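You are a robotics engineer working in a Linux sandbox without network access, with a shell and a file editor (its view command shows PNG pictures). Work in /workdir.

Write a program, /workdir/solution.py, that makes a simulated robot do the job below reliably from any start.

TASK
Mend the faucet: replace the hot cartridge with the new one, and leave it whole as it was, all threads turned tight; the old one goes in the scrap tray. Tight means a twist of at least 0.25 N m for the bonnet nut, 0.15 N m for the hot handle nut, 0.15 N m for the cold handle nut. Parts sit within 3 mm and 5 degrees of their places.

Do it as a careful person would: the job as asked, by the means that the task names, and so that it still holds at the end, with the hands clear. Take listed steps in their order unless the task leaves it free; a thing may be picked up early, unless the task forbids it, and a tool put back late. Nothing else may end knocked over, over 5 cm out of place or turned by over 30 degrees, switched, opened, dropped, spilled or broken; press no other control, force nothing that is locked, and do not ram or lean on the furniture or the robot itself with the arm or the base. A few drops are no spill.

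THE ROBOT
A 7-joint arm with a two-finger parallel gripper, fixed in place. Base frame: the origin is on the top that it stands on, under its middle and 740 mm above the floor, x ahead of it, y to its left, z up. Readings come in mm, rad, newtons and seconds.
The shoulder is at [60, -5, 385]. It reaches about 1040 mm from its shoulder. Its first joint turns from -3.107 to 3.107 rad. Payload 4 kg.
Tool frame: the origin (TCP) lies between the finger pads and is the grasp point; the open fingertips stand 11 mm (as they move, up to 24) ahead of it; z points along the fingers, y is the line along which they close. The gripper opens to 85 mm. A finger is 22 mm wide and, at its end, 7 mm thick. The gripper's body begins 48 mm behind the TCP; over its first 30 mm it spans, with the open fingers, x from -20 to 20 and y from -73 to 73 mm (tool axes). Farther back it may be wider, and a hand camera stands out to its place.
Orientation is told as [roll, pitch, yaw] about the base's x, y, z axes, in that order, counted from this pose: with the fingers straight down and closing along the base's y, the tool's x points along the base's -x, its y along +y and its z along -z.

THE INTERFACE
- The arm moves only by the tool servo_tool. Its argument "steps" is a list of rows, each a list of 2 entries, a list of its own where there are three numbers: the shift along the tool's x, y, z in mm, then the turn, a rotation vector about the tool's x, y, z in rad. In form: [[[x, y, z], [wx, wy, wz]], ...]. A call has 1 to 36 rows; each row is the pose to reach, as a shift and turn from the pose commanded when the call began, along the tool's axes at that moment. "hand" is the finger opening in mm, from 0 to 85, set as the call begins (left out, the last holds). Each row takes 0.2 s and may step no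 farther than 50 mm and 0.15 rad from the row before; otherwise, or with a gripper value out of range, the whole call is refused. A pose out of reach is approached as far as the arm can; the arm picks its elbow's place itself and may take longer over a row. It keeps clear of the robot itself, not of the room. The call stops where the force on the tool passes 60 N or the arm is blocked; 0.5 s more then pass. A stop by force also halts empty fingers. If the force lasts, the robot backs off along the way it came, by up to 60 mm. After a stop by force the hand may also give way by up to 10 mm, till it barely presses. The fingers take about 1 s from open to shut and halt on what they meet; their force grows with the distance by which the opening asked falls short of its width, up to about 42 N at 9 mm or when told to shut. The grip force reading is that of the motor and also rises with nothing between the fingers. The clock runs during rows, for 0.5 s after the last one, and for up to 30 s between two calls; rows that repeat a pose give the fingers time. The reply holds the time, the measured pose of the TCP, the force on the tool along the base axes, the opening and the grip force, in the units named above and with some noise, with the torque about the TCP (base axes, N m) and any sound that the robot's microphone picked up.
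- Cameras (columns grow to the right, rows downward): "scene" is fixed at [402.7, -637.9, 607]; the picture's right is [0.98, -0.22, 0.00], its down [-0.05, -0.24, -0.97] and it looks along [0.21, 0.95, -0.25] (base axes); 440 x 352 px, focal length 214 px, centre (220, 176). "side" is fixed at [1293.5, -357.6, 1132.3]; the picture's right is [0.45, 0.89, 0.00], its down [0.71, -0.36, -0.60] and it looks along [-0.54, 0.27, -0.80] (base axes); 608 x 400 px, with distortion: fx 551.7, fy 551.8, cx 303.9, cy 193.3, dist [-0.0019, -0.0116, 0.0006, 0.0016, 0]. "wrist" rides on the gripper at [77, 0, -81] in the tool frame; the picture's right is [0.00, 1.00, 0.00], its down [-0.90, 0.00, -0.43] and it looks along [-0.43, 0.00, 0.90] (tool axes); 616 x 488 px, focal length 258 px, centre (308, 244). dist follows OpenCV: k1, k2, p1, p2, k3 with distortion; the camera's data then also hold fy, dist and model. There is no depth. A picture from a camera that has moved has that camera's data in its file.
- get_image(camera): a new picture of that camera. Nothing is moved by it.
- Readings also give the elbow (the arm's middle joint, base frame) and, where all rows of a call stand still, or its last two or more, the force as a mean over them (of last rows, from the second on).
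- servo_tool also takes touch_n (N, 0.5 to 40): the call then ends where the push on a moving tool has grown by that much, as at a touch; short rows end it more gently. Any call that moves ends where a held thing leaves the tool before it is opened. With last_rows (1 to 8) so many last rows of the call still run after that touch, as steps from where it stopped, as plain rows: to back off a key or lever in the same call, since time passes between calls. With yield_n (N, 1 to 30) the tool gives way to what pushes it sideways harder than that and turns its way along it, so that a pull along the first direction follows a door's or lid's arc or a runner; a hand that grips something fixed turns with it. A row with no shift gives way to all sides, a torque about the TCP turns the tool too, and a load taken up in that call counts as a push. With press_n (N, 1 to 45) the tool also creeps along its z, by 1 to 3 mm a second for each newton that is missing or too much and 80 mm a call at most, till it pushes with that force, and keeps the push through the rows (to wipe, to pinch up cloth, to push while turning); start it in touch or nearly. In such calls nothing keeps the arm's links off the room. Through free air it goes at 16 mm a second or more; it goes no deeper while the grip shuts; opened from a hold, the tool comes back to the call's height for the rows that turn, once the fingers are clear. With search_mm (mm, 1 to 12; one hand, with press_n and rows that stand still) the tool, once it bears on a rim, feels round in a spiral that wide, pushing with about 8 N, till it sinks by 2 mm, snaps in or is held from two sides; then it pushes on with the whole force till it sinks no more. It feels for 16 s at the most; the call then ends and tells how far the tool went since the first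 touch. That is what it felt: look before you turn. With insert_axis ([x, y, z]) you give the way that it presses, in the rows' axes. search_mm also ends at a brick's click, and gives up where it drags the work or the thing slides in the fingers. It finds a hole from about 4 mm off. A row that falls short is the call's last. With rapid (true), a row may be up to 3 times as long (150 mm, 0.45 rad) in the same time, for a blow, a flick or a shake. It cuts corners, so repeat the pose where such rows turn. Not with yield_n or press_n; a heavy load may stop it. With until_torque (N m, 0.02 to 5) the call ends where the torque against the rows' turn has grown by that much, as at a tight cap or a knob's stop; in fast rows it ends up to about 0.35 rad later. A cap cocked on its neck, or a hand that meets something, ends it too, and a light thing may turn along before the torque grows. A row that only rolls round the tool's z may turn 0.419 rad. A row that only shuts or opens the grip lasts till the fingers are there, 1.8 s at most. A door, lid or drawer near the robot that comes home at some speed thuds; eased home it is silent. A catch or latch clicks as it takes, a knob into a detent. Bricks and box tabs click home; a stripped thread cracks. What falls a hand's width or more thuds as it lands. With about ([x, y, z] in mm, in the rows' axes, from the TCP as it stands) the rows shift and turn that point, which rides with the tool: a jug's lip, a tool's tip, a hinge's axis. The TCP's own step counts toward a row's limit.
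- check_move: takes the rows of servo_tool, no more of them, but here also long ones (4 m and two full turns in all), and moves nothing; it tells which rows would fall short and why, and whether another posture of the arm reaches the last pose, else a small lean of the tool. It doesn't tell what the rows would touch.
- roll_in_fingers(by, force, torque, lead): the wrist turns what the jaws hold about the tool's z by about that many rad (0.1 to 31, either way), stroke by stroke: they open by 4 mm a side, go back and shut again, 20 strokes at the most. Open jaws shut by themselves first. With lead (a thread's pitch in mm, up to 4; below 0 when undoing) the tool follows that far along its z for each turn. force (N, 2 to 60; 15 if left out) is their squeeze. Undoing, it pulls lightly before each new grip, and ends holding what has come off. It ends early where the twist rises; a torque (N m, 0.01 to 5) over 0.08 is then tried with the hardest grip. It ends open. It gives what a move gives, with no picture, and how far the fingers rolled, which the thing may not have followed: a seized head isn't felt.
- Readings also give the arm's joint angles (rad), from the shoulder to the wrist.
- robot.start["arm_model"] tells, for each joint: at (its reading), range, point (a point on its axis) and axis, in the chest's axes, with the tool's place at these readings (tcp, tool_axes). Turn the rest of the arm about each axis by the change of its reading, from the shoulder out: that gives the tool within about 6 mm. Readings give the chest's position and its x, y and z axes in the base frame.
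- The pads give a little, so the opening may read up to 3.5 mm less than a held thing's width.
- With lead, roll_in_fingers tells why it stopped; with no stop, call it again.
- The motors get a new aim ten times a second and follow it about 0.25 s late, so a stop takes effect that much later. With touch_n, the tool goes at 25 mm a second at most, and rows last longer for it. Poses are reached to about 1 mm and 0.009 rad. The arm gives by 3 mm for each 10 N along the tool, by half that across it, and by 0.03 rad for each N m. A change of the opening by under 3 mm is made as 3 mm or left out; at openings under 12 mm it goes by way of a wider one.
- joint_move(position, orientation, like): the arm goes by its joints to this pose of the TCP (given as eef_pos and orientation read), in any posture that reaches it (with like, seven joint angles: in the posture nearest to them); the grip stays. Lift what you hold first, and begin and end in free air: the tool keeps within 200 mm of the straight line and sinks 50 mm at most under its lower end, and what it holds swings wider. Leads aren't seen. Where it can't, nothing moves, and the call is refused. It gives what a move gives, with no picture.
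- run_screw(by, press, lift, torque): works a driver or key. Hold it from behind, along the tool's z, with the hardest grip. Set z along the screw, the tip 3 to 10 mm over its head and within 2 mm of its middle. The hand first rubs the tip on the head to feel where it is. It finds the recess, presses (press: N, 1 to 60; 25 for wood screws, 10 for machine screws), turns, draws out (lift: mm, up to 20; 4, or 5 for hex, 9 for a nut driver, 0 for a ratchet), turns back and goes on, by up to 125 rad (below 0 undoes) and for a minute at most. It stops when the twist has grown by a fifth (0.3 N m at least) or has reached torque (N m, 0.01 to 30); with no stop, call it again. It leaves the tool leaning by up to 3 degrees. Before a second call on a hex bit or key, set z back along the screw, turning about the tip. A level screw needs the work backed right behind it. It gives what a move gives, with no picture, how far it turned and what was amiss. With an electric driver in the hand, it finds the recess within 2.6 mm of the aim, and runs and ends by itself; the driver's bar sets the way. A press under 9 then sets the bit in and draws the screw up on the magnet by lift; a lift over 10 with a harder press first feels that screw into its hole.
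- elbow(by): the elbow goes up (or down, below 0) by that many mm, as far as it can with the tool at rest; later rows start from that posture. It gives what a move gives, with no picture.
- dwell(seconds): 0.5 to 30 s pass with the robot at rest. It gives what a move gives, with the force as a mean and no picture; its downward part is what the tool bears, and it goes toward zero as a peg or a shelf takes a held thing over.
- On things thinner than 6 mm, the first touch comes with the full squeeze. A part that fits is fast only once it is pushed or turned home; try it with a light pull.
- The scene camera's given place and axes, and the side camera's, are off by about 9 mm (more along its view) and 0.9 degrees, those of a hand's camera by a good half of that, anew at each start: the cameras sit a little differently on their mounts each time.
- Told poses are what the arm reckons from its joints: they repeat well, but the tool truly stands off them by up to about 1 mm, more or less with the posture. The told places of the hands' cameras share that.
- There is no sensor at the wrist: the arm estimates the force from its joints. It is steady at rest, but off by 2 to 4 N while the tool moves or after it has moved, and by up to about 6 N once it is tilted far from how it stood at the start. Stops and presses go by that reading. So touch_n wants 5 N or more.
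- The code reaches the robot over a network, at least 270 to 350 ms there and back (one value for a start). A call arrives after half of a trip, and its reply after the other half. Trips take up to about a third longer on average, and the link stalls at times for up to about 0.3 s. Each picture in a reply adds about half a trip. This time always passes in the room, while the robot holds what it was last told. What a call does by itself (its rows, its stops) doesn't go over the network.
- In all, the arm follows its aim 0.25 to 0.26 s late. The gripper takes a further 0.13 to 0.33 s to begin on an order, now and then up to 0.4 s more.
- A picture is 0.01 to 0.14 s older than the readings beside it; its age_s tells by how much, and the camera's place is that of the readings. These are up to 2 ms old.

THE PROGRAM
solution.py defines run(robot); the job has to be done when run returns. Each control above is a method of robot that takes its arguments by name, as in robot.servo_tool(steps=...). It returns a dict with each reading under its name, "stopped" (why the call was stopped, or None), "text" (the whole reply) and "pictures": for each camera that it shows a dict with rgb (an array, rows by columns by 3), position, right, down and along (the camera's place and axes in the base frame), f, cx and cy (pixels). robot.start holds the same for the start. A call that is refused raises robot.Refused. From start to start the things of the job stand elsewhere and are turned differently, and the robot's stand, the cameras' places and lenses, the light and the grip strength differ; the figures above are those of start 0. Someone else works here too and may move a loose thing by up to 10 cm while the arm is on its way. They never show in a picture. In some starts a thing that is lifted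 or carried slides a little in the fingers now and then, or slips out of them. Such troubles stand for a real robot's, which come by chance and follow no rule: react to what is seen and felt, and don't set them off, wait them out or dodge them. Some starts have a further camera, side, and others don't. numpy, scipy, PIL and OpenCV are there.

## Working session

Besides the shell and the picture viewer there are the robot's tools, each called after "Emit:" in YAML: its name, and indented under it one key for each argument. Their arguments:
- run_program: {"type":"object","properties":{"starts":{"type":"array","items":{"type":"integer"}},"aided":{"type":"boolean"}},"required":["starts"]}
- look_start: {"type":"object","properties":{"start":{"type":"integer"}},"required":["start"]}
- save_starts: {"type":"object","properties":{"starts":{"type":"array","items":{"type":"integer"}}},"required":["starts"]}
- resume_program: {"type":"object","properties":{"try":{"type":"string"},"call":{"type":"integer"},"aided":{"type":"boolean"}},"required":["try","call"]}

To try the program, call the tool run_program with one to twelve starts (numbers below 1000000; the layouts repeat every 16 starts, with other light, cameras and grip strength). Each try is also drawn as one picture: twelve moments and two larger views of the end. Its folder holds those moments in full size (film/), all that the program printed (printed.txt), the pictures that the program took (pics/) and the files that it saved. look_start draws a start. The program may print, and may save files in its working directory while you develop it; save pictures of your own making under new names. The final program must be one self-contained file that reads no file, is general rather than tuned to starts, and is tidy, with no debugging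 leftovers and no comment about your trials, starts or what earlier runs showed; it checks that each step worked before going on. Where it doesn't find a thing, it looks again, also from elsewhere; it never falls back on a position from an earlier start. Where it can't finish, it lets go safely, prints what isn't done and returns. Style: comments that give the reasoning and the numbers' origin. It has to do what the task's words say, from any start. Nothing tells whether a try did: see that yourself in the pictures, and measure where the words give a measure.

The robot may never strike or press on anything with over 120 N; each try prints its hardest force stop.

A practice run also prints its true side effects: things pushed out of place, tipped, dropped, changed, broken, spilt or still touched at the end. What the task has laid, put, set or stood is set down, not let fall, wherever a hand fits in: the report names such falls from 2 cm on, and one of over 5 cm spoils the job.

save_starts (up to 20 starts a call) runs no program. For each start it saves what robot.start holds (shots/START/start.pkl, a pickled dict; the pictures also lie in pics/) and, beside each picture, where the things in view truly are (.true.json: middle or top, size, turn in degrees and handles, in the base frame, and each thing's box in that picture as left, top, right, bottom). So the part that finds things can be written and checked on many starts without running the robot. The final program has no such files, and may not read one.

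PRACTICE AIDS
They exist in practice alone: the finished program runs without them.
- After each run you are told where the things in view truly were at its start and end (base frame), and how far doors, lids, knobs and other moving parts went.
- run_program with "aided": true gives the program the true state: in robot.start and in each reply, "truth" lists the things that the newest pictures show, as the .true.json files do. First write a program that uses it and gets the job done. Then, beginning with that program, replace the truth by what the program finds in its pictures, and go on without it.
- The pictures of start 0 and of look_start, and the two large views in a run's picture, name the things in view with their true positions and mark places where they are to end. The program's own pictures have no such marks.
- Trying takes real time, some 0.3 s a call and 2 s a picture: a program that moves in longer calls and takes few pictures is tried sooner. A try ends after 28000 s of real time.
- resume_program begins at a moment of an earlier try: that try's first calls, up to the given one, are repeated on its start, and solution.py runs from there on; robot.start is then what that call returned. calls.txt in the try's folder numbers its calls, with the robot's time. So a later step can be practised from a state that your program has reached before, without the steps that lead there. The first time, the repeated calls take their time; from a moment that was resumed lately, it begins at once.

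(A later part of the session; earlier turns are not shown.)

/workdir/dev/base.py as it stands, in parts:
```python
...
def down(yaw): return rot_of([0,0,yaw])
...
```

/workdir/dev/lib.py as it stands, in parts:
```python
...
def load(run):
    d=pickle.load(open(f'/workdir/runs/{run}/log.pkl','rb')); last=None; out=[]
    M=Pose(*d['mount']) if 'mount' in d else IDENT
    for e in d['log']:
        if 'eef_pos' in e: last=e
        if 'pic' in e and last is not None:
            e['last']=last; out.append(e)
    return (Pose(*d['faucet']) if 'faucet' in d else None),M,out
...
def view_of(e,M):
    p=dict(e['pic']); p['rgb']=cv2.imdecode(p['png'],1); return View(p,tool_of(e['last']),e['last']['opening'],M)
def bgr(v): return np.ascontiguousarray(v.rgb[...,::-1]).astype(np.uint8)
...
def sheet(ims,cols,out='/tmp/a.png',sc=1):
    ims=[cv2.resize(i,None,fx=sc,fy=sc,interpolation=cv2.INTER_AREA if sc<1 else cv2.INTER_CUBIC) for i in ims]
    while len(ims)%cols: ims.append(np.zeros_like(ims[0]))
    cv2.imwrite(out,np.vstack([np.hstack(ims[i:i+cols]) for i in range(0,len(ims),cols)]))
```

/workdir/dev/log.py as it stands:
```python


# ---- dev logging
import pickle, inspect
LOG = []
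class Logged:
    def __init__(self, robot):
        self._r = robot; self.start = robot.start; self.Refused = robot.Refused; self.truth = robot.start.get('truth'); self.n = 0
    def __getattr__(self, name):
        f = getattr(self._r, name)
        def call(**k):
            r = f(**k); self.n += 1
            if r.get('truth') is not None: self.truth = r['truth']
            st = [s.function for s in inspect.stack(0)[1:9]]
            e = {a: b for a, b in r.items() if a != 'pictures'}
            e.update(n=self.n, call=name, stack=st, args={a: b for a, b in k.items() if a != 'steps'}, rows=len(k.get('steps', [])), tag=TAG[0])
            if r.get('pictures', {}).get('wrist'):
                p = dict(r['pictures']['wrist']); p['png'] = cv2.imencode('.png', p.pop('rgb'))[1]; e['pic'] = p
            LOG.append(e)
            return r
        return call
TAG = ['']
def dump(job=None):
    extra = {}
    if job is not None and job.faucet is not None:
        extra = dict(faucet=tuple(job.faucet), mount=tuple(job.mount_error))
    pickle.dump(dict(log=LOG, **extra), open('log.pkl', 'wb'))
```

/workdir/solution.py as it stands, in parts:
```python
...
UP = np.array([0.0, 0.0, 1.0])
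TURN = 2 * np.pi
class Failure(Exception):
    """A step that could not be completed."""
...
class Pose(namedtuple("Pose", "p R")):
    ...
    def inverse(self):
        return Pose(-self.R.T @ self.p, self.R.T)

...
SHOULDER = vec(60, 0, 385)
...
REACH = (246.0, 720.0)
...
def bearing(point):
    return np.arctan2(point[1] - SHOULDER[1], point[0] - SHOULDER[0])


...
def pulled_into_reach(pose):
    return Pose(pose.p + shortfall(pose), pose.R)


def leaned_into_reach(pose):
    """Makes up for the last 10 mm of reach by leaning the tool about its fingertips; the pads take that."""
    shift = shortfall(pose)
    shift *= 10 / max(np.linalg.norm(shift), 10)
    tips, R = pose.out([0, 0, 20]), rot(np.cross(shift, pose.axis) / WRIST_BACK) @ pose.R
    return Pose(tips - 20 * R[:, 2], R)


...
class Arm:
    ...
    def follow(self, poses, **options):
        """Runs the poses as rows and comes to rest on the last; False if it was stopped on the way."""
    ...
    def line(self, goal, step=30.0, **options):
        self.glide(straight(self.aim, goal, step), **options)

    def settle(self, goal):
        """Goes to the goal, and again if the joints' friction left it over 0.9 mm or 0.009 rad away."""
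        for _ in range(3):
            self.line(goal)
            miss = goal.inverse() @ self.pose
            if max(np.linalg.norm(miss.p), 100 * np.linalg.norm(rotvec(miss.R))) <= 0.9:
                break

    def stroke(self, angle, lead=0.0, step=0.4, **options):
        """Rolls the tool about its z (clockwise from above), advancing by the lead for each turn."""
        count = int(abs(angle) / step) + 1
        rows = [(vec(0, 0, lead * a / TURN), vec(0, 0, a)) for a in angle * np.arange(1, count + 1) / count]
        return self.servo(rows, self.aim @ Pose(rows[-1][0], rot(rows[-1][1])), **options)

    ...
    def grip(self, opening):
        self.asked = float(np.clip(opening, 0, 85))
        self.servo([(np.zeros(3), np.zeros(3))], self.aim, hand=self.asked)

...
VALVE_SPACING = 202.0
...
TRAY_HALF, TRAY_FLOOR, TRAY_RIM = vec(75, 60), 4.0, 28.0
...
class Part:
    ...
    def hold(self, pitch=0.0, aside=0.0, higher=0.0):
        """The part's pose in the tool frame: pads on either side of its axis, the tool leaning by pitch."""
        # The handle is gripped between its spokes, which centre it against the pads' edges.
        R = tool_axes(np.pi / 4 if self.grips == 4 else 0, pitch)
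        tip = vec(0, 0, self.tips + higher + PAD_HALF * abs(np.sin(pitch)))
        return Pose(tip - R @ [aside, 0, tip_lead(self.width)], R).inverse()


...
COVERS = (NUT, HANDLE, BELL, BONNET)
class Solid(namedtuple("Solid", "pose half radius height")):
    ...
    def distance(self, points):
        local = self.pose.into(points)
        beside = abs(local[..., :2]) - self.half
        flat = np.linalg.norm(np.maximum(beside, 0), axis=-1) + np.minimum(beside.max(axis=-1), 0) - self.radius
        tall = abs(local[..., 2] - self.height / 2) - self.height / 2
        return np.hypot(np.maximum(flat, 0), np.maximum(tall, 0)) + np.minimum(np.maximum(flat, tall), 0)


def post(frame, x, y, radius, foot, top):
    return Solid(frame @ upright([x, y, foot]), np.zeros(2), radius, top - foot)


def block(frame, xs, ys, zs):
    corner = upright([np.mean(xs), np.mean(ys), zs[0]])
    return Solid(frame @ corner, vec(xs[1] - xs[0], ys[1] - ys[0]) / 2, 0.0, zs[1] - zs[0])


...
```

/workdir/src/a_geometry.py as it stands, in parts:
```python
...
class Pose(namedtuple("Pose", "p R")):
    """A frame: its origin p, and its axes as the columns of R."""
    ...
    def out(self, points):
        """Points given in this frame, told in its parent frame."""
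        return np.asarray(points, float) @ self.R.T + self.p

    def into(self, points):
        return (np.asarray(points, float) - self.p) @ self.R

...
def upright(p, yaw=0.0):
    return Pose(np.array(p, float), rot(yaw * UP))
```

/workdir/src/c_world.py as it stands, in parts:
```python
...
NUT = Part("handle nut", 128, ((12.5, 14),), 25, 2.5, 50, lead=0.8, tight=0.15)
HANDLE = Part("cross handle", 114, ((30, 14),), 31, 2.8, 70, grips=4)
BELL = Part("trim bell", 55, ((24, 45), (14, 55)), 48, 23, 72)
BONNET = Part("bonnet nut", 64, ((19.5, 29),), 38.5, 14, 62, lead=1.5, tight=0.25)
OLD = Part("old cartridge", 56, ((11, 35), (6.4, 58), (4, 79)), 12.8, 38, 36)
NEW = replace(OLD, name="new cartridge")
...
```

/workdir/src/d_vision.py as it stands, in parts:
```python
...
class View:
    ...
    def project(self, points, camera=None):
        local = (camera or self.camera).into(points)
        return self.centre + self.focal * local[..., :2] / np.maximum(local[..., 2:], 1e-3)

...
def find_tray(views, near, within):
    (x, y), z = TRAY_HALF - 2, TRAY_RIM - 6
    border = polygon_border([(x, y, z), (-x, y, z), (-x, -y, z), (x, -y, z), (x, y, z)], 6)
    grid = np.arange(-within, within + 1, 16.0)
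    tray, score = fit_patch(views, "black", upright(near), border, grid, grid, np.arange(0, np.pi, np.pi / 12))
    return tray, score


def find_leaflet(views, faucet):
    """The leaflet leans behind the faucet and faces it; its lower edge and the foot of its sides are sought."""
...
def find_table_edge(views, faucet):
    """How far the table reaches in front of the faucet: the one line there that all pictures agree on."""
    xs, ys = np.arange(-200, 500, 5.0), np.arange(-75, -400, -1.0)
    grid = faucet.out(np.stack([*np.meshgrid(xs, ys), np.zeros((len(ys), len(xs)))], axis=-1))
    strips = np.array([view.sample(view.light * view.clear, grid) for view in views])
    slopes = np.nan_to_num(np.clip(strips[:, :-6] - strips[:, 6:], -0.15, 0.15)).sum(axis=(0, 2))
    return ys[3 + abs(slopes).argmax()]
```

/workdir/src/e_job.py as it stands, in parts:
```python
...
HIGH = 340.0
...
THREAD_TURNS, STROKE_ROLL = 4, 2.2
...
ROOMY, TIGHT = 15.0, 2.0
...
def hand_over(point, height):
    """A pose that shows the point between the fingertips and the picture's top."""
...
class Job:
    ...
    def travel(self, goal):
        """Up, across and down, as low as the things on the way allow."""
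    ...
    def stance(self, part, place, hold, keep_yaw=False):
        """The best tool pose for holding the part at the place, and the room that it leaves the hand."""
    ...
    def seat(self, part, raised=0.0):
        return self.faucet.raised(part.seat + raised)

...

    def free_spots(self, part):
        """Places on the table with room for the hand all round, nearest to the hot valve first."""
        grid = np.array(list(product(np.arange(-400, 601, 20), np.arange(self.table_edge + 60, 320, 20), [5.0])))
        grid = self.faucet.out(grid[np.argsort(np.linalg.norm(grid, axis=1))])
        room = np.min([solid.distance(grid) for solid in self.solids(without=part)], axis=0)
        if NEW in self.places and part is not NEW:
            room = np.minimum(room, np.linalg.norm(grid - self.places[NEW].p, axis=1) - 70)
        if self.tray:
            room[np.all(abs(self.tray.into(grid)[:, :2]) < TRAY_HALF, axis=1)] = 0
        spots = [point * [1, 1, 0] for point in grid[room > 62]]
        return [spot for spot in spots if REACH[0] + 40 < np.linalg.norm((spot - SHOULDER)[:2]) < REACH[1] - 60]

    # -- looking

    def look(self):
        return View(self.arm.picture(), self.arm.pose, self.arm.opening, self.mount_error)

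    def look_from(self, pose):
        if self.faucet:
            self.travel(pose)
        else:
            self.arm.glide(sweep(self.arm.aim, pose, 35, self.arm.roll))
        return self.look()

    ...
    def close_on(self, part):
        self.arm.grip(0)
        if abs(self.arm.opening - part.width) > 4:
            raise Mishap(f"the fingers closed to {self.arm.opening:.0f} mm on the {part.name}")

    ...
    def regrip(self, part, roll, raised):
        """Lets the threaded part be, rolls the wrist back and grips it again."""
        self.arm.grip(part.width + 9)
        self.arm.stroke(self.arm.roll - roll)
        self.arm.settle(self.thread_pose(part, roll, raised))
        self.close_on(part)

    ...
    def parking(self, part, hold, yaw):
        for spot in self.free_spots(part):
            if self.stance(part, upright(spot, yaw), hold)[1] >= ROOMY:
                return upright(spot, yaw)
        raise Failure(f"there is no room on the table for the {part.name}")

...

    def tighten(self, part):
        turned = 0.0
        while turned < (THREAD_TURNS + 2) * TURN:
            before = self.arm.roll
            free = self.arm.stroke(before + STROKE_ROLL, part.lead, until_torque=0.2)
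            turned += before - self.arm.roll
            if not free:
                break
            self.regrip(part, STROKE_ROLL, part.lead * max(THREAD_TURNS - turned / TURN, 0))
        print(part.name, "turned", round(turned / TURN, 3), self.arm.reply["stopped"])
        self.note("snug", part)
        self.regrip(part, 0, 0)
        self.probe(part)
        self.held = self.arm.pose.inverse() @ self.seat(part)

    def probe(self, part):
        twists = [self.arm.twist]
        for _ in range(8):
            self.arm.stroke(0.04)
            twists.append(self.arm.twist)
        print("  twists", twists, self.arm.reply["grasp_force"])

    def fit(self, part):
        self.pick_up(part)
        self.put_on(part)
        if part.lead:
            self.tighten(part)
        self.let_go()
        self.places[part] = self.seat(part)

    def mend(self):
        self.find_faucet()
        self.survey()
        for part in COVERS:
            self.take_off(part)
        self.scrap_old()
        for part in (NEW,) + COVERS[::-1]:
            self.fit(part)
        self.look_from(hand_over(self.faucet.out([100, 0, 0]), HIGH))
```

View /tmp/a.png

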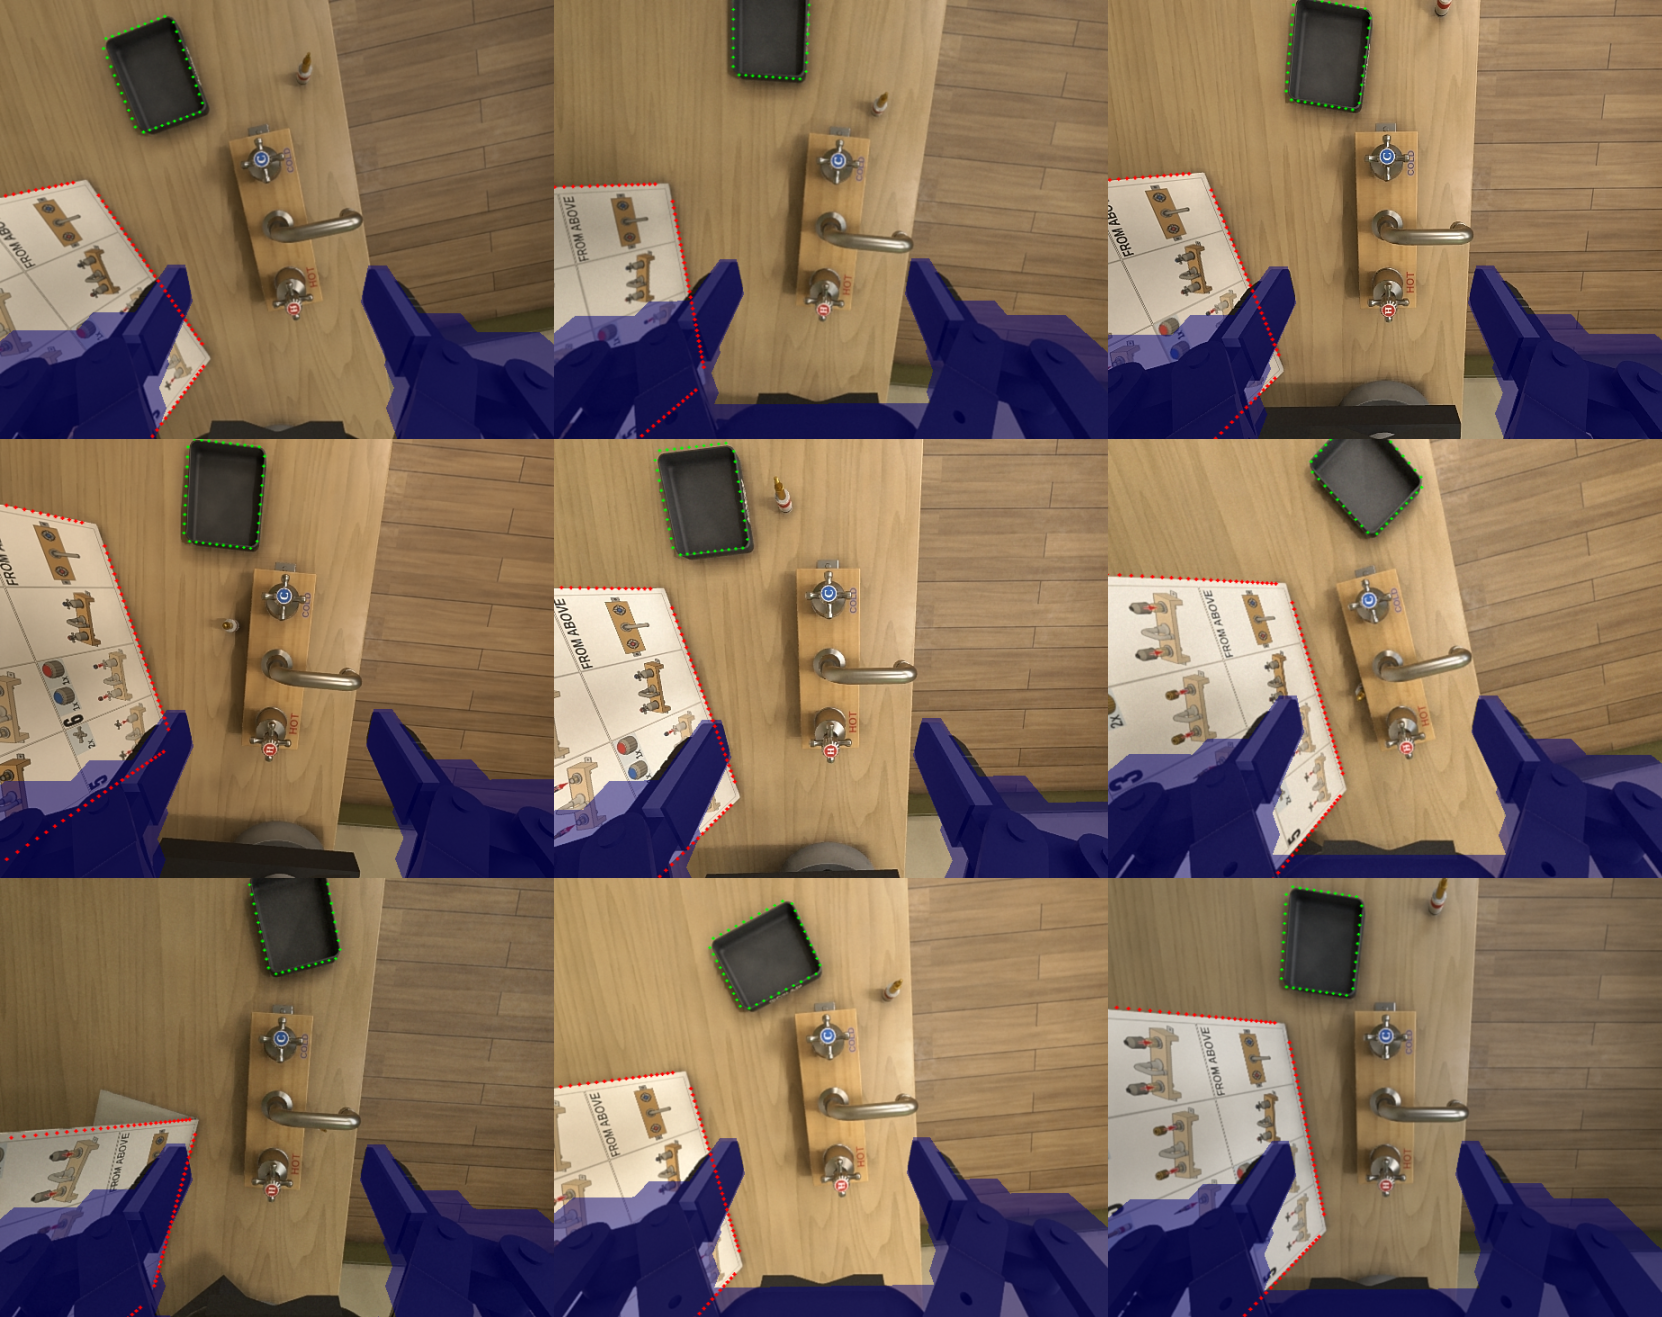

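```bash
cd /workdir && cat > /tmp/q.py <<'EOF'
exec(open('dev/lib.py').read())
F,M,E=load('017_start9')
V=[view_of(e,M) for e in E if e['stack'][3]=='measure_faucet'][:3]
L,ls=find_leaflet(V,F); T,ts=find_tray(V,F.out([150,50,0]),450); print(F.into(L.p),ls,F.into(T.p),ts,find_table_edge(V,F))
j=Job.__new__(Job); j.faucet,j.leaflet,j.tray,j.table_edge=F,L,T,find_table_edge(V,F)
j.places={NUT:upright([393,30,0]),NEW:upright([398,254,0]),**{p:j.seat(p) for p in (BELL,BONNET,OLD)}}
S=j.free_spots(HANDLE); print(len(S),F.into(S).round()[:,:2].tolist())
EOF
python /tmp/q.py
```

```text
[ 74. 145.   0.] 0.99729717 [407.37246677 -40.55061208   0.        ] 0.97903734 -157.0Traceback (most recent call last):
  File "/tmp/q.py", line 7, in <module>
    S=j.free_spots(HANDLE); print(len(S),F.into(S).round()[:,:2].tolist())
                                         ~~~~~~^^^
  File "/workdir/src/a_geometry.py", line 75, in into
    return (np.asarray(points, float) - self.p) @ self.R
            ~~~~~~~~~~~~~~~~~~~~~~~~~~^~~~~~~~
ValueError: operands could not be broadcast together with shapes (0,) (3,) 
```

```bash
cd /workdir && python - <<'EOF'
s=open('src/e_job.py').read()
a=s.index("    def free_spots(");b=s.index("    # -- looking")
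s=s[:a]+'''    def free_spots(self, part):
        """Places on the table, best first: near the hot valve, with room all round, and well off the edge."""
        grid = np.array(list(product(np.arange(-400, 601, 15), np.arange(self.table_edge + 52, 320, 15), [5.0])))
        spots = self.faucet.out(grid)
        solids = self.solids(without=part) + [block(self.tray, *np.outer(TRAY_HALF, [-1, 1]), (0, TRAY_RIM))]
        # The hand needs room over the new cartridge while all the rest stands about.
        solids += [post(self.places[NEW], 0, 0, 50, 0, 80)] if part in COVERS and NEW in self.places else []
        room = np.min([solid.distance(spots + height * UP) for solid in solids for height in (0, 45)], axis=0)
        reach = np.linalg.norm((spots - SHOULDER)[:, :2], axis=1)
        cost = (np.linalg.norm(grid, axis=1) + 3 * np.maximum(70 - room, 0)
                + 1.5 * np.maximum(self.table_edge + 110 - grid[:, 1], 0))
        usable = (room > 45) & (reach > REACH[0] + 15) & (reach < REACH[1] - 40)
        return spots[usable][np.argsort(cost[usable])] * [1, 1, 0]

'''+s[b:]
s=s.replace("if self.stance(part, upright(spot, yaw), hold)[1] >= ROOMY:","if self.stance(part, upright(spot, yaw), hold)[1] >= 10:")
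a=s.index("    def tighten(");b=s.index("    def fit(")
s=s[:a]+'''    def tighten(self, part):
        """Quick strokes to just short of the seat, then slow ones until the twist rises and holds."""
        turned, loose = 0.0, (THREAD_TURNS - 0.08) * TURN
        while turned < (THREAD_TURNS + 1.5) * TURN:
            before = self.arm.roll
            room = max(before + STROKE_ROLL, 0.1)
            if turned < loose - 0.1:
                free = self.arm.stroke(min(room, loose - turned), part.lead, until_torque=0.35)
            else:
                free = self.arm.stroke(min(room, 1.0), part.lead, step=0.04, until_torque=1.2 * part.tight)
            turned += before - self.arm.roll
            if not free:
                print(part.name, "turned", round(turned / TURN, 3), self.arm.reply["stopped"][:60], self.arm.twist)
                if self.twist_home(part):
                    self.held = self.arm.pose.inverse() @ self.seat(part)
                    return
            if self.arm.roll < 0.3 - STROKE_ROLL:
                raised = part.lead * max(THREAD_TURNS - turned / TURN, 0)
                self.regrip(part, STROKE_ROLL if turned < loose - 2 else 1.0, raised)
        raise Failure(f"the {part.name} does not get tight")

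    def mean_twist(self):
        twists = []
        for _ in range(4):
            self.arm.follow([self.arm.aim])
            twists.append(self.arm.twist)
        print("   ", twists)
        return np.mean(twists)

    def twist_home(self, part):
        """Turns in small steps until the part bears twice the twist asked for; False if it just follows."""
        self.arm.grip(part.width + 9)
        idle = self.mean_twist()
        self.close_on(part)
        best = 0.0
        for _ in range(10):
            self.arm.stroke(0.03)
            best = max(best, self.mean_twist() - idle)
            if best >= 2 * part.tight:
                break
        return best >= 1.4 * part.tight

'''+s[b:]
s=s.replace('''        self.look_from(hand_over(self.faucet.out([100, 0, 0]), HIGH))
''','''        self.check_cold()
        self.look_from(hand_over(self.faucet.out([100, 0, 0]), HIGH))

    def check_cold(self):
        place = self.faucet @ upright([VALVE_SPACING, 0, NUT.seat])
        pose = leaned_into_reach(upright(place.p, bearing(place.p) - np.pi) @ NUT.hold().inverse())
        self.arm.grip(NUT.opening)
        self.travel(pulled_into_reach(pose.raised(30)))
        self.arm.settle(pose)
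        print("cold", self.twist_home(NUT))
        self.arm.grip(NUT.opening)
        self.arm.line(pulled_into_reach(pose.raised(30)))
''')
open('src/e_job.py','w').write(s)
EOF
cat >> /tmp/q.py <<'EOF'
for p in (HANDLE,BELL,BONNET):
    pl=j.parking(p,p.hold(),F.yaw); j.places[p]=pl; print(F.into(pl.p))
EOF
sed -i 's/print(len(S),F.into(S).round()\[:,:2\].tolist())/print(len(S))/' /tmp/q.py; python /tmp/q.py;  cat src/*.py dev/log.py dev/t3.py > solution.py
```

```text
[ 74. 145.   0.] 0.99729717 [407.37246677 -40.55061208   0.        ] 0.97903734 -157.0
50
[-130.  -30.    0.]
[-85.  90.   0.]
[   5. -105.    0.]
```

Emit:
run_program:
  starts: [9,1,2,4,10,11]
  aided: true

```text
start 9: the program ran to its end; ended at 1095 s after 607 calls; force stops 0; side effects: none; picture: runs/018_start9/film.png
truly, at the start (base frame, mm): new cartridge middle [398.0, 254.0, 40.0], turned 173.0 degrees; trim bell middle [395.0, 169.0, 83.0], turned 45.0 degrees; cross handle middle [395.0, 169.0, 121.0], turned 45.0 degrees; trim bell middle [538.0, 312.0, 83.0], turned 45.0 degrees; cross handle middle [538.0, 312.0, 121.0], turned 45.0 degrees; hot handle nut middle [395.0, 169.0, 135.0], turned 45.0 degrees; cold handle nut middle [538.0, 312.0, 135.0], turned 45.0 degrees; scrap tray inside top [714.0, 430.0, 4.0], turned 74.0 degrees; leaflet middle [277.0, 392.0, 133.0], turned 45.0 degrees
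truly, at the end (base frame, mm): new cartridge middle [396.0, 170.0, 95.0], turned 44.0 degrees; trim bell middle [395.0, 169.0, 83.0], turned 60.0 degrees; cross handle middle [396.0, 169.0, 121.0], turned 44.0 degrees; trim bell middle [538.0, 312.0, 83.0], turned 45.0 degrees; cross handle middle [538.0, 312.0, 121.0], turned 44.0 degrees; hot handle nut middle [395.0, 169.0, 135.0], turned -37.0 degrees; cold handle nut middle [538.0, 312.0, 135.0], turned 39.0 degrees; hot cartridge middle [712.0, 429.0, 44.0], turned 43.0 degrees; scrap tray inside top [714.0, 430.0, 4.0], turned 74.0 degrees; leaflet middle [277.0, 392.0, 133.0], turned 45.0 degrees
  59 unscrewed handle nut off [ 0.2 -0.   4. ] tilt 0 open 24.8
  143 unscrewed bonnet nut off [ 0.2 -0.   6.5] tilt 0 open 38.8
  191 lifted new cartridge off [ 7.5 -5.5 -2.5] tilt 2 open 8.0
  194 over spot new cartridge off [ 2.  -8.7 -2.7] tilt 2 open 8.0
  197 down new cartridge off [ 2.  -9.1 -2.4] tilt 1 open 8.0
  199 released new cartridge off [  1.  -10.1  -2.4] tilt 0 open 35.6
  201 left new cartridge off [  1.  -10.1  -2.4] tilt 0 open 35.6
  MOVED new cartridge [  1. -10.  -3.]
new cartridge touched True gap 14.5
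  pressed to -3.6 None
  223 down new cartridge off [0.5 0.7 4.1] tilt 0 open 12.8
  225 released new cartridge off [0.5 0.7 4.1] tilt 0 open 36.4
  227 left new cartridge off [0.5 0.7 4.1] tilt 0 open 36.4
bonnet nut touched True gap 0.3
bonnet nut turned 4.03 stopped in row 20: the torque grew by the amount asked; the  -0.36
    [-0.13, -0.13, -0.13, -0.13]
    [0.1, 0.06, -0.03, -0.07]
    [0.15, 0.05, 0.05, 0.02]
    [0.22, 0.09, 0.07, 0.1]
    [0.18, 0.13, 0.04, 0.09]
    [0.42, -0.01, 0.2, -0.04]
    [0.34, 0.01, 0.15, 0.15]
    [0.2, 0.04, 0.0, -0.03]
    [0.46, 0.16, 0.2, 0.25]
    [0.3, 0.39, 0.23, -0.02]
    [0.32, 0.24, 0.12, 0.22]
trim bell touched True gap 0.1
cross handle touched True gap -0.0
handle nut touched True gap 2.2
handle nut turned 3.957 stopped in row 7: the torque grew by the amount asked; the c -0.04
    [-0.02, -0.02, -0.02, -0.01]
    [-0.09, -0.1, -0.09, -0.1]
    [-0.11, -0.1, -0.1, -0.1]
    [-0.02, -0.02, -0.02, -0.02]
    [0.02, 0.01, 0.02, 0.01]
    [-0.09, -0.08, -0.08, -0.09]
    [-0.03, -0.04, -0.05, -0.05]
    [0.01, 0.01, 0.0, 0.0]
    [0.06, 0.05, 0.05, 0.05]
    [0.09, 0.1, 0.1, 0.09]
    [0.0, 0.01, 0.0, 0.01]
handle nut turned 4.228 stopped in row 20: the torque grew by the amount asked; the  -0.13
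    [0.04, 0.04, 0.04, 0.04]
    [0.31, 0.16, 0.13, 0.1]
    [0.32, 0.14, 0.12, 0.16]
    [0.23, 0.21, 0.23, 0.15]
    [0.29, 0.27, 0.32, 0.18]
    [0.34, 0.25, 0.18, 0.21]
    [0.17, -0.04, 0.17, -0.03]
    [0.14, 0.12, 0.19, 0.03]
    [0.14, 0.07, 0.27, -0.04]
    [0.28, 0.04, 0.17, -0.01]
    [-0.11, 0.09, 0.03, 0.01]
    [-0.12, -0.12, -0.13, -0.13]
    [0.04, 0.0, 0.02, -0.07]
    [0.1, 0.01, 0.02, -0.01]
    [0.1, 0.04, 0.03, 0.0]
    [0.16, 0.15, 0.08, 0.02]
    [0.2, 0.19, 0.14, 0.07]
    [0.23, 0.09, 0.08, 0.07]
    [0.29, 0.26, 0.16, 0.15]
cold True
DONE

start 1: the program ran to its end; ended at 1120 s after 652 calls; force stops 0; side effects: none; picture: runs/018_start1/film.png
truly, at the start (base frame, mm): new cartridge middle [786.0, -204.0, 40.0], turned -87.0 degrees; trim bell middle [449.0, -110.0, 83.0], turned 0.0 degrees; cross handle middle [449.0, -110.0, 121.0], turned 0.0 degrees; trim bell middle [651.0, -110.0, 83.0], turned 0.0 degrees; cross handle middle [651.0, -110.0, 121.0], turned 0.0 degrees; hot handle nut middle [449.0, -110.0, 135.0], turned 0.0 degrees; cold handle nut middle [651.0, -110.0, 135.0], turned 0.0 degrees; scrap tray inside top [828.0, 33.0, 4.0], turned 7.0 degrees; leaflet middle [468.0, 242.0, 133.0], turned 18.0 degrees
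truly, at the end (base frame, mm): new cartridge middle [449.0, -110.0, 95.0], turned -18.0 degrees; trim bell middle [449.0, -111.0, 83.0], turned -30.0 degrees; cross handle middle [449.0, -110.0, 121.0], turned -91.0 degrees; trim bell middle [651.0, -110.0, 83.0], turned 0.0 degrees; cross handle middle [651.0, -110.0, 121.0], turned -1.0 degrees; hot handle nut middle [449.0, -110.0, 135.0], turned -14.0 degrees; cold handle nut middle [651.0, -110.0, 135.0], turned -11.0 degrees; hot cartridge middle [788.0, 30.0, 44.0], turned 0.0 degrees; scrap tray inside top [828.0, 33.0, 4.0], turned 7.0 degrees; leaflet middle [468.0, 242.0, 133.0], turned 18.0 degrees
  62 unscrewed handle nut off [-0.4  0.2  3. ] tilt 0 open 25.0
  146 unscrewed bonnet nut off [-0.4  0.2  6.5] tilt 0 open 38.4
new cartridge touched True gap 8.3
  pressed to -0.6 None
bonnet nut touched True gap 0.1
bonnet nut turned 3.988 stopped in row 12: the torque grew by the amount asked; the  -0.21
    [-0.05, -0.05, -0.05, -0.05]
    [-0.14, -0.33, -0.24, -0.33]
    [0.13, 0.1, -0.39, -0.39]
    [0.24, -0.42, 0.25, -0.15]
    [0.02, 0.05, 0.02, -0.09]
    [0.25, 0.37, 0.17, 0.06]
    [0.02, -0.1, -0.28, 0.01]
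    [0.29, 0.0, 0.13, 0.55]
    [0.2, 0.54, -0.14, 0.29]
    [0.54, -0.15, 0.33, -0.16]
    [-0.14, -0.21, -0.03, 0.37]
bonnet nut turned 4.157 stopped in row 3: the torque grew by the amount asked; the c -0.58
    [-0.1, -0.11, -0.11, -0.1]
    [0.36, -0.03, 0.0, 0.23]
    [0.22, 0.37, 0.37, 0.32]
    [0.48, 0.33, 0.28, 0.17]
    [0.39, 0.29, 0.17, 0.25]
    [0.45, 0.24, 0.19, 0.18]
    [0.43, 0.33, 0.27, 0.23]
    [0.35, 0.29, 0.25, 0.17]
    [0.49, 0.4, 0.28, 0.31]
    [0.27, 0.23, 0.17, 0.05]
    [0.38, 0.15, 0.14, 0.24]
trim bell touched True gap 0.3
cross handle touched True gap -0.2
handle nut touched True gap 0.4
handle nut turned 3.988 stopped in row 13: the torque grew by the amount asked; the  -0.1
    [0.0, 0.0, 0.0, 0.01]
    [0.02, 0.01, 0.0, 0.0]
    [0.04, 0.0, -0.03, -0.02]
    [0.02, 0.01, -0.01, -0.03]
    [-0.04, -0.08, -0.05, -0.07]
    [0.09, 0.03, 0.03, 0.02]
    [0.13, 0.03, 0.0, -0.01]
    [0.13, 0.02, 0.01, 0.0]
    [-0.01, 0.06, -0.04, 0.1]
    [0.09, 0.14, 0.12, 0.06]
    [0.09, 0.1, -0.03, 0.08]
handle nut turned 3.99 stopped in row 2: the torque grew by the amount asked; the c -0.4
    [-0.22, -0.22, -0.22, -0.22]
    [0.0, -0.01, 0.01, -0.05]
    [0.06, 0.09, -0.12, -0.15]
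    [0.18, -0.05, -0.03, -0.17]
    [0.14, 0.09, 0.08, -0.2]
    [0.22, 0.14, 0.01, 0.01]
    [-0.1, -0.11, -0.1, -0.11]
    [-0.06, -0.1, -0.09, -0.13]
    [0.08, 0.05, 0.04, -0.05]
    [0.08, 0.09, 0.12, 0.02]
    [0.22, 0.1, 0.13, 0.13]
    [0.25, 0.2, 0.18, 0.14]
    [0.15, 0.17, 0.15, 0.14]
    [0.11, 0.06, 0.12, 0.05]
    [0.22, 0.12, 0.07, 0.02]
    [0.25, 0.09, 0.11, 0.06]
    [0.19, 0.12, 0.12, -0.02]
cold True
DONE

start 2: the program ran to its end; ended at 430 s after 215 calls; force stops 0; side effects: none; picture: runs/018_start2/film.png
truly, at the start (base frame, mm): new cartridge middle [679.0, -39.0, 40.0], turned -18.0 degrees; trim bell middle [399.0, 40.0, 83.0], turned 0.0 degrees; cross handle middle [399.0, 40.0, 121.0], turned 0.0 degrees; trim bell middle [601.0, 40.0, 83.0], turned 0.0 degrees; cross handle middle [601.0, 40.0, 121.0], turned 0.0 degrees; hot handle nut middle [399.0, 40.0, 135.0], turned 0.0 degrees; cold handle nut middle [601.0, 40.0, 135.0], turned 0.0 degrees; scrap tray inside top [820.0, 87.0, 4.0], turned -32.0 degrees
truly, at the end (base frame, mm): new cartridge middle [400.0, 40.0, 96.0], turned 0.0 degrees; trim bell middle [494.0, 157.0, 28.0], turned 15.0 degrees; cross handle middle [300.0, 142.0, 7.0], turned 0.0 degrees; trim bell middle [601.0, 40.0, 83.0], turned 0.0 degrees; cross handle middle [601.0, 40.0, 121.0], turned 0.0 degrees; bonnet nut middle [284.0, 197.0, 15.0], turned 71.0 degrees; hot handle nut middle [404.0, 157.0, 7.0], turned 43.0 degrees; cold handle nut middle [601.0, 40.0, 135.0], turned 0.0 degrees; hot cartridge middle [779.0, 96.0, 44.0], turned 0.0 degrees; scrap tray inside top [820.0, 87.0, 4.0], turned -32.0 degrees; leaflet middle [315.0, 380.0, 133.0], turned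 0.0 degrees
  60 unscrewed handle nut off [-0.2 -0.5  3. ] tilt 0 open 24.3
  144 unscrewed bonnet nut off [-0.2 -0.5  5.5] tilt 0 open 38.8
new cartridge touched True gap 14.7
  pressed to -3.6 None
  198 down new cartridge off [-0.1 -0.5  4.1] tilt 0 open 12.7
  200 released new cartridge off [-0.1 -0.5  4.1] tilt 0 open 36.5
  202 left new cartridge off [-0.1 -0.5  4.1] tilt 0 open 36.5
  209 hover bonnet nut off [-75.  -20.    0.5] tilt 0 open 62.3
  211 around bonnet nut off [-75.  -20.    0.5] tilt 0 open 62.3
FAIL the fingers closed to 0 mm on the bonnet nut

start 4: the program ran to its end; ended at 337 s after 152 calls; force stops 0; side effects: none; picture: runs/018_start4/film.png
truly, at the start (base frame, mm): new cartridge middle [624.0, -139.0, 40.0], turned 163.0 degrees; trim bell middle [679.0, -312.0, 83.0], turned 135.0 degrees; cross handle middle [679.0, -312.0, 121.0], turned 135.0 degrees; trim bell middle [537.0, -169.0, 83.0], turned 135.0 degrees; cross handle middle [537.0, -169.0, 121.0], turned 135.0 degrees; hot handle nut middle [679.0, -312.0, 135.0], turned 135.0 degrees; cold handle nut middle [537.0, -169.0, 135.0], turned 135.0 degrees; scrap tray inside top [324.0, -51.0, 4.0], turned 173.0 degrees; scrap tray middle [324.0, -51.0, 14.0], turned 173.0 degrees
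truly, at the end (base frame, mm): 
  62 unscrewed handle nut off [ 0.5 -1.7  3. ] tilt 0 open 24.8
  91 released cross handle off [-2.5 -2.  -0.6] tilt 0 open 70.5
  93 left cross handle off [-2.5 -2.  -0.6] tilt 0 open 70.5
  145 unscrewed bonnet nut off [ 0.5 -1.7  6.5] tilt 0 open 38.1
FAIL the bonnet nut slipped out of the fingers

start 10: the program ran to its end; ended at 633 s after 331 calls; force stops 0; side effects: none; picture: runs/018_start10/film.png
truly, at the start (base frame, mm): new cartridge middle [583.0, -102.0, 40.0], turned -109.0 degrees; trim bell middle [299.0, -10.0, 83.0], turned 0.0 degrees; cross handle middle [299.0, -10.0, 121.0], turned 0.0 degrees; trim bell middle [501.0, -10.0, 83.0], turned 0.0 degrees; cross handle middle [501.0, -10.0, 121.0], turned 0.0 degrees; hot handle nut middle [299.0, -10.0, 135.0], turned 0.0 degrees; cold handle nut middle [501.0, -10.0, 135.0], turned 0.0 degrees; scrap tray inside top [684.0, 165.0, 4.0], turned 36.0 degrees; leaflet middle [323.0, 346.0, 133.0], turned -2.0 degrees; scrap tray middle [684.0, 165.0, 14.0], turned 36.0 degrees
truly, at the end (base frame, mm): new cartridge middle [299.0, -11.0, 96.0], turned -2.0 degrees; trim bell middle [271.0, 176.0, 28.0], turned -40.0 degrees; cross handle middle [394.0, 120.0, 7.0], turned 0.0 degrees; trim bell middle [501.0, -10.0, 83.0], turned 0.0 degrees; cross handle middle [501.0, -10.0, 121.0], turned 0.0 degrees; bonnet nut middle [299.0, -10.0, 79.0], turned -10.0 degrees; hot handle nut middle [303.0, 106.0, 7.0], turned 73.0 degrees; cold handle nut middle [501.0, -10.0, 135.0], turned 0.0 degrees; hot cartridge middle [681.0, 167.0, 44.0], turned 0.0 degrees; scrap tray inside top [684.0, 165.0, 4.0], turned 36.0 degrees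; leaflet middle [323.0, 346.0, 133.0], turned -2.0 degrees
  62 unscrewed handle nut off [-0.  -0.4  3. ] tilt 0 open 24.7
  147 unscrewed bonnet nut off [-0.  -0.4  6.5] tilt 0 open 38.0
new cartridge touched True gap 12.6
  pressed to -1.4 None
  202 down new cartridge off [ 0.2 -1.6  1.9] tilt 0 open 12.7
  204 released new cartridge off [ 0.2 -1.6  1.9] tilt 0 open 36.4
  206 left new cartridge off [ 0.2 -1.6  1.9] tilt 0 open 36.4
bonnet nut touched True gap 0.8
bonnet nut turned 3.991 stopped in row 12: the torque grew by the amount asked; the  -0.2
    [-0.03, -0.03, -0.03, -0.02]
    [0.23, 0.14, 0.14, 0.04]
    [0.05, -0.13, -0.21, -0.15]
    [0.22, 0.04, 0.08, 0.01]
    [0.26, 0.07, 0.13, 0.11]
    [0.25, 0.2, 0.1, 0.13]
    [0.22, 0.24, 0.03, 0.11]
    [0.31, 0.25, 0.07, 0.0]
    [0.32, 0.15, 0.16, 0.17]
    [0.33, 0.23, 0.16, 0.16]
    [0.54, 0.44, 0.27, 0.27]
FAIL the trim bell slipped out of the fingers

start 11: the program ran to its end; ended at 812 s after 460 calls; force stops 0; side effects: none; picture: runs/018_start11/film.png
truly, at the start (base frame, mm): new cartridge middle [430.0, 303.0, 40.0], turned 104.0 degrees; trim bell middle [324.0, 311.0, 83.0], turned 45.0 degrees; cross handle middle [324.0, 311.0, 121.0], turned 45.0 degrees; trim bell middle [467.0, 453.0, 83.0], turned 45.0 degrees; cross handle middle [467.0, 453.0, 121.0], turned 45.0 degrees; hot handle nut middle [324.0, 311.0, 135.0], turned 45.0 degrees; cold handle nut middle [467.0, 453.0, 135.0], turned 45.0 degrees; scrap tray inside top [621.0, 590.0, 4.0], turned -118.0 degrees
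truly, at the end (base frame, mm): new cartridge middle [325.0, 311.0, 95.0], turned 44.0 degrees; trim bell middle [325.0, 310.0, 83.0], turned 45.0 degrees; cross handle middle [325.0, 311.0, 121.0], turned 45.0 degrees; trim bell middle [467.0, 453.0, 83.0], turned 45.0 degrees; cross handle middle [467.0, 453.0, 121.0], turned 45.0 degrees; hot handle nut middle [259.0, 169.0, 7.0], turned 54.0 degrees; cold handle nut middle [467.0, 453.0, 135.0], turned 45.0 degrees; hot cartridge middle [599.0, 554.0, 44.0], turned 24.0 degrees; scrap tray inside top [621.0, 590.0, 4.0], turned -118.0 degrees; leaflet middle [31.0, 428.0, 133.0], turned 31.0 degrees
  59 unscrewed handle nut off [-0.8  0.9  4. ] tilt 0 open 24.8
  145 unscrewed bonnet nut off [ 0.2 -0.1  6.5] tilt 0 open 38.8
new cartridge touched True gap 14.6
  pressed to -3.4 None
  224 down new cartridge off [-0.7  0.6  3.9] tilt 0 open 12.8
  226 released new cartridge off [-0.7  0.6  3.9] tilt 0 open 36.5
  228 left new cartridge off [-0.7  0.6  3.9] tilt 0 open 36.5
bonnet nut touched True gap 0.4
bonnet nut turned 0.746 stopped in row 5: the torque grew by the amount asked; the c 0.19
    [0.21, 0.21, 0.21, 0.22]
    [0.13, 0.14, 0.15, 0.15]
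    [0.15, 0.15, 0.15, 0.15]
    [0.05, 0.06, 0.05, 0.06]
    [0.09, 0.09, 0.1, 0.1]
    [0.07, 0.07, 0.08, 0.07]
    [0.15, 0.15, 0.15, 0.15]
    [0.19, 0.19, 0.19, 0.2]
    [0.24, 0.25, 0.24, 0.24]
    [0.27, 0.27, 0.28, 0.28]
    [0.03, 0.03, 0.03, 0.03]
bonnet nut turned 3.956 stopped in row 8: the torque grew by the amount asked; the c -0.08
    [-0.03, -0.03, -0.03, -0.03]
    [0.03, -0.08, -0.07, 0.19]
    [0.38, 0.38, 0.18, -0.08]
    [0.22, 0.39, 0.45, 0.2]
    [0.61, 0.09, 0.16, 0.43]
    [0.36, 0.1, 0.32, 0.33]
    [0.61, 0.24, 0.04, 0.35]
    [0.03, 0.57, 0.01, 0.45]
    [0.49, 0.38, 0.1, -0.01]
    [0.13, 0.49, 0.24, 0.05]
    [0.2, 0.5, 0.2, 0.07]
trim bell touched True gap 0.5
cross handle touched True gap 0.4
FAIL the handle nut slipped out of the fingers
```

```bash
cd /workdir && cat > dev/tail.py <<'EOF'
import sys,pickle,numpy as np
# tail.py run from to [truth name]
L=pickle.load(open(f'/workdir/runs/{sys.argv[1]}/log.pkl','rb'))['log']
a,b=int(sys.argv[2]),int(sys.argv[3]); name=sys.argv[4] if len(sys.argv)>4 else None
if a<0: a+=len(L)+1; b=len(L)
for e in L[a-1:b]:
    t=[(t['centre'],t['tilt'],t['yaw']) for t in e.get('truth') or [] if t['name']==name]
    if 'eef_pos' in e and len(t)>1: t=[min(t,key=lambda x:np.linalg.norm(np.array(x[0][:2])-e['eef_pos'][:2]))]
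    st=[s for s in e['stack'] if s not in('servo','follow','glide','<lambda>','carry','picture')][:2]
    if 'eef_pos' in e: print(e['n'],e['time'],'/'.join(st),e['rows'],e['args'] or '',e['eef_pos'],'F',e['contact_force'],'Tz',e['wrist_torque'][2],'o',e['opening'],*t,(e['stopped'] or '')[:110],e.get('sound',''))
    else: print(e['n'],'pic',e['tag'],*t)
EOF
python dev/tail.py 018_start4 -11 0 "bonnet nut"; python dev/tail.py 018_start10 -14 0 "trim bell"; python dev/tail.py 018_start11 -14 0 "hot handle nut"; python dev/tail.py 018_start2 203 211 "bonnet nut"
```

```text
142 314.7 line/settle 2  [679.4, -310.4, 106.0] F [-2.3, -0.7, -2.4] Tz -0.06 o 48.1 ([679.0, -312.0, 84.0], 0, -46.0)  
143 316.9 grip/close_on 1 {'hand': 0.0} [679.3, -310.3, 105.9] F [-4.9, 0.3, -1.7] Tz -0.02 o 38.1 ([679.0, -312.0, 84.0], 0, -46.0)  
144 321.9 stroke/unscrew 12  [679.8, -310.1, 107.2] F [1.0, -1.0, 1.1] Tz -0.15 o 38.1 ([680.0, -312.0, 85.0], 0, -154.0)  
145 pic unscrewed:bonnet nut ([680.0, -312.0, 85.0], 0, -154.0)
146 324.5 feel/unscrew 6 {'touch_n': 8} [679.5, -309.8, 112.5] F [-0.9, -0.9, -1.7] Tz -0.15 o 38.1 ([680.0, -311.0, 90.0], 0, -154.0)  
147 328.4 lift_off/take_off 15  [679.8, -309.9, 184.0] F [-0.4, -1.6, -2.0] Tz -0.03 o 38.1 ([680.0, -311.0, 161.0], 0, -154.0)  
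148 pic lifted:bonnet nut ([680.0, -312.0, 161.0], 0, -154.0)
149 334.1 travel/set_down 23  [444.9, -261.5, 159.0] F [-1.3, -1.4, 3.0] Tz 0.02 o 14.3 ([384.0, -240.0, 15.0], 180, -51.0) stopped in row 18: the held thing left the tool; the commanded pose is now the measured one 
150 pic fail
151 336.6 line/run 5  [444.8, -261.1, 259.3] F [0.4, -1.3, -1.2] Tz 0.04 o 0.0  
152 pic fail
318 613.1 travel/locate 6  [273.2, 181.3, 115.9] F [-2.2, -0.3, 0.4] Tz -0.1 o 72.0 ([274.0, 181.0, 28.0], 0, 0.0)  
319 pic sight:trim bell ([274.0, 181.0, 28.0], 0, 0.0) ([501.0, -10.0, 83.0], 0, 0.0)
320 614.8 grip/reach_for 1 {'hand': 72.0} [273.3, 181.3, 116.0] F [-2.1, -0.2, 0.7] Tz -0.09 o 72.0 ([274.0, 181.0, 28.0], 0, 0.0)  
321 616.9 travel/reach_for 6  [273.5, 180.7, 88.1] F [-1.2, 0.0, -0.9] Tz -0.1 o 72.0 ([274.0, 181.0, 28.0], 0, 0.0)  
322 618.1 line/settle 2  [273.6, 180.9, 88.3] F [-1.3, -0.1, -0.7] Tz -0.09 o 72.0 ([274.0, 181.0, 28.0], 0, 0.0)  
323 pic hover:trim bell ([274.0, 181.0, 28.0], 0, 0.0) ([501.0, -10.0, 83.0], 0, 0.0)
324 622.1 feel/reach_for 13 {'touch_n': 8} [273.5, 180.7, 44.0] F [-1.4, -1.3, 1.2] Tz -0.11 o 72.0 ([274.0, 181.0, 28.0], 0, 0.0)  
325 pic around:trim bell ([274.0, 181.0, 28.0], 0, 0.0) ([501.0, -10.0, 83.0], 0, 0.0)
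326 625.0 grip/close_on 1 {'hand': 0.0} [273.6, 180.6, 44.3] F [-1.4, -1.4, 0.6] Tz -0.02 o 46.3 ([274.0, 181.0, 28.0], 0, 0.0)  
327 pic gripped:trim bell ([274.0, 181.0, 28.0], 0, 0.0) ([501.0, -10.0, 83.0], 0, 0.0)
328 629.5 pick_up/fit 13  [273.8, 180.9, 98.5] F [-3.1, -2.0, 3.1] Tz -0.1 o 34.1 ([271.0, 176.0, 28.0], 0, -40.0) stopped in row 8: the held thing left the tool; the commanded pose is now the measured one 
329 pic fail ([271.0, 176.0, 28.0], 0, -40.0) ([501.0, -10.0, 83.0], 0, 0.0)
330 631.8 line/run 5  [273.7, 180.5, 198.4] F [-2.9, -1.1, 2.3] Tz -0.04 o 0.0 ([271.0, 176.0, 28.0], 0, -40.0)  
331 pic fail ([271.0, 176.0, 28.0], 0, -40.0) ([501.0, -10.0, 83.0], 0, 0.0)
447 794.0 travel/locate 16  [256.0, 173.7, 118.6] F [0.0, 0.0, -1.4] Tz 0.26 o 50.0 ([256.0, 174.0, 7.0], 0, 56.0)  
448 pic sight:handle nut ([256.0, 174.0, 7.0], 0, 56.0)
449 795.6 grip/reach_for 1 {'hand': 50.0} [256.1, 173.8, 118.8] F [0.1, -0.2, -1.4] Tz 0.25 o 50.0 ([256.0, 174.0, 7.0], 0, 56.0)  
450 798.0 travel/reach_for 8  [255.3, 173.3, 49.8] F [0.7, -0.7, -0.5] Tz 0.18 o 50.0 ([256.0, 174.0, 7.0], 0, 56.0)  
451 799.2 line/settle 2  [255.4, 173.4, 50.0] F [0.6, -0.8, -0.3] Tz 0.18 o 50.0 ([256.0, 174.0, 7.0], 0, 56.0)  
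452 pic hover:handle nut ([256.0, 174.0, 7.0], 0, 56.0)
453 801.9 feel/reach_for 7 {'touch_n': 8} [256.1, 173.8, 26.2] F [0.8, -0.5, 0.2] Tz 0.28 o 50.0 ([256.0, 174.0, 7.0], 0, 56.0)  
454 pic around:handle nut ([256.0, 174.0, 7.0], 0, 56.0)
455 804.1 grip/close_on 1 {'hand': 0.0} [255.9, 174.0, 26.2] F [0.9, -0.6, 0.2] Tz 0.25 o 24.5 ([256.0, 175.0, 7.0], 0, 55.0)  
456 pic gripped:handle nut ([256.0, 175.0, 7.0], 0, 55.0)
457 808.8 pick_up/fit 13  [255.3, 174.0, 93.4] F [-0.1, -0.5, -0.5] Tz 0.19 o 0.0 ([259.0, 169.0, 7.0], 0, 54.0) stopped in row 10: the held thing left the tool; the commanded pose is now the measured one 
458 pic fail ([259.0, 169.0, 7.0], 0, 54.0)
459 811.0 line/run 5  [255.1, 174.1, 193.5] F [-0.4, -0.2, -1.0] Tz 0.06 o 0.0 ([259.0, 169.0, 7.0], 0, 54.0)  
460 pic fail ([259.0, 169.0, 7.0], 0, 54.0)
203 410.6 grip/locate 1 {'hand': 62.0} [398.5, 40.3, 153.9] F [1.0, -1.0, -0.2] Tz -0.32 o 62.3 ([359.0, 217.0, 15.0], 0, 71.0)  
204 415.5 travel/locate 18  [358.9, 217.7, 117.3] F [-0.2, -1.1, -0.5] Tz -0.23 o 62.3 ([359.0, 217.0, 15.0], 0, 71.0)  
205 pic sight:bonnet nut ([359.0, 217.0, 15.0], 0, 71.0)
206 417.3 grip/reach_for 1 {'hand': 62.0} [359.1, 217.7, 117.5] F [-0.3, -1.1, -0.5] Tz -0.23 o 62.3 ([359.0, 217.0, 15.0], 0, 71.0)  
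207 419.6 travel/reach_for 7  [359.2, 216.8, 63.7] F [-0.4, -1.1, 1.4] Tz -0.22 o 62.3 ([284.0, 197.0, 15.0], 0, 71.0)  
208 420.9 line/settle 2  [359.2, 216.9, 63.7] F [-0.3, -1.1, 1.4] Tz -0.23 o 62.3 ([284.0, 197.0, 15.0], 0, 71.0)  
209 pic hover:bonnet nut ([284.0, 197.0, 15.0], 0, 71.0)
210 423.9 feel/reach_for 8 {'touch_n': 8} [359.2, 217.0, 36.2] F [0.2, -0.4, 0.3] Tz -0.11 o 62.3 ([284.0, 197.0, 15.0], 0, 71.0)  
211 pic around:bonnet nut ([284.0, 197.0, 15.0], 0, 71.0)
```

```bash
cd /workdir
cat > /tmp/q.py <<'EOF'
exec(open('dev/lib.py').read())
F,M,E=load('017_start0'); ims=[]
for name in ('handle nut','cross handle','trim bell','bonnet nut','new cartridge'):
    row=[]
    for tag in ('sight','hover','around','in hand'):
        e=[e for e in E if e['tag']==f'{tag}:{name}'][-1]; v=view_of(e,M); P=Pose(*e['place']); h={'handle nut':7,'cross handle':7,'trim bell':28,'bonnet nut':15,'new cartridge':40}[name]
        c=P.out([0,0,h]); u=v.project(c); w=int(258/v.camera.into(c)[2]*{'handle nut':45,'bonnet nut':62}.get(name,85))
        im=cv2.getRectSubPix(bgr(v),(w,w),tuple(map(float,u))); row.append(cv2.resize(im,(330,330),interpolation=cv2.INTER_CUBIC))
    ims.append(np.vstack(row))
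sheet(ims,5)
EOF
rm /tmp/a.png; python /tmp/q.py
```

```text
(no output)
```

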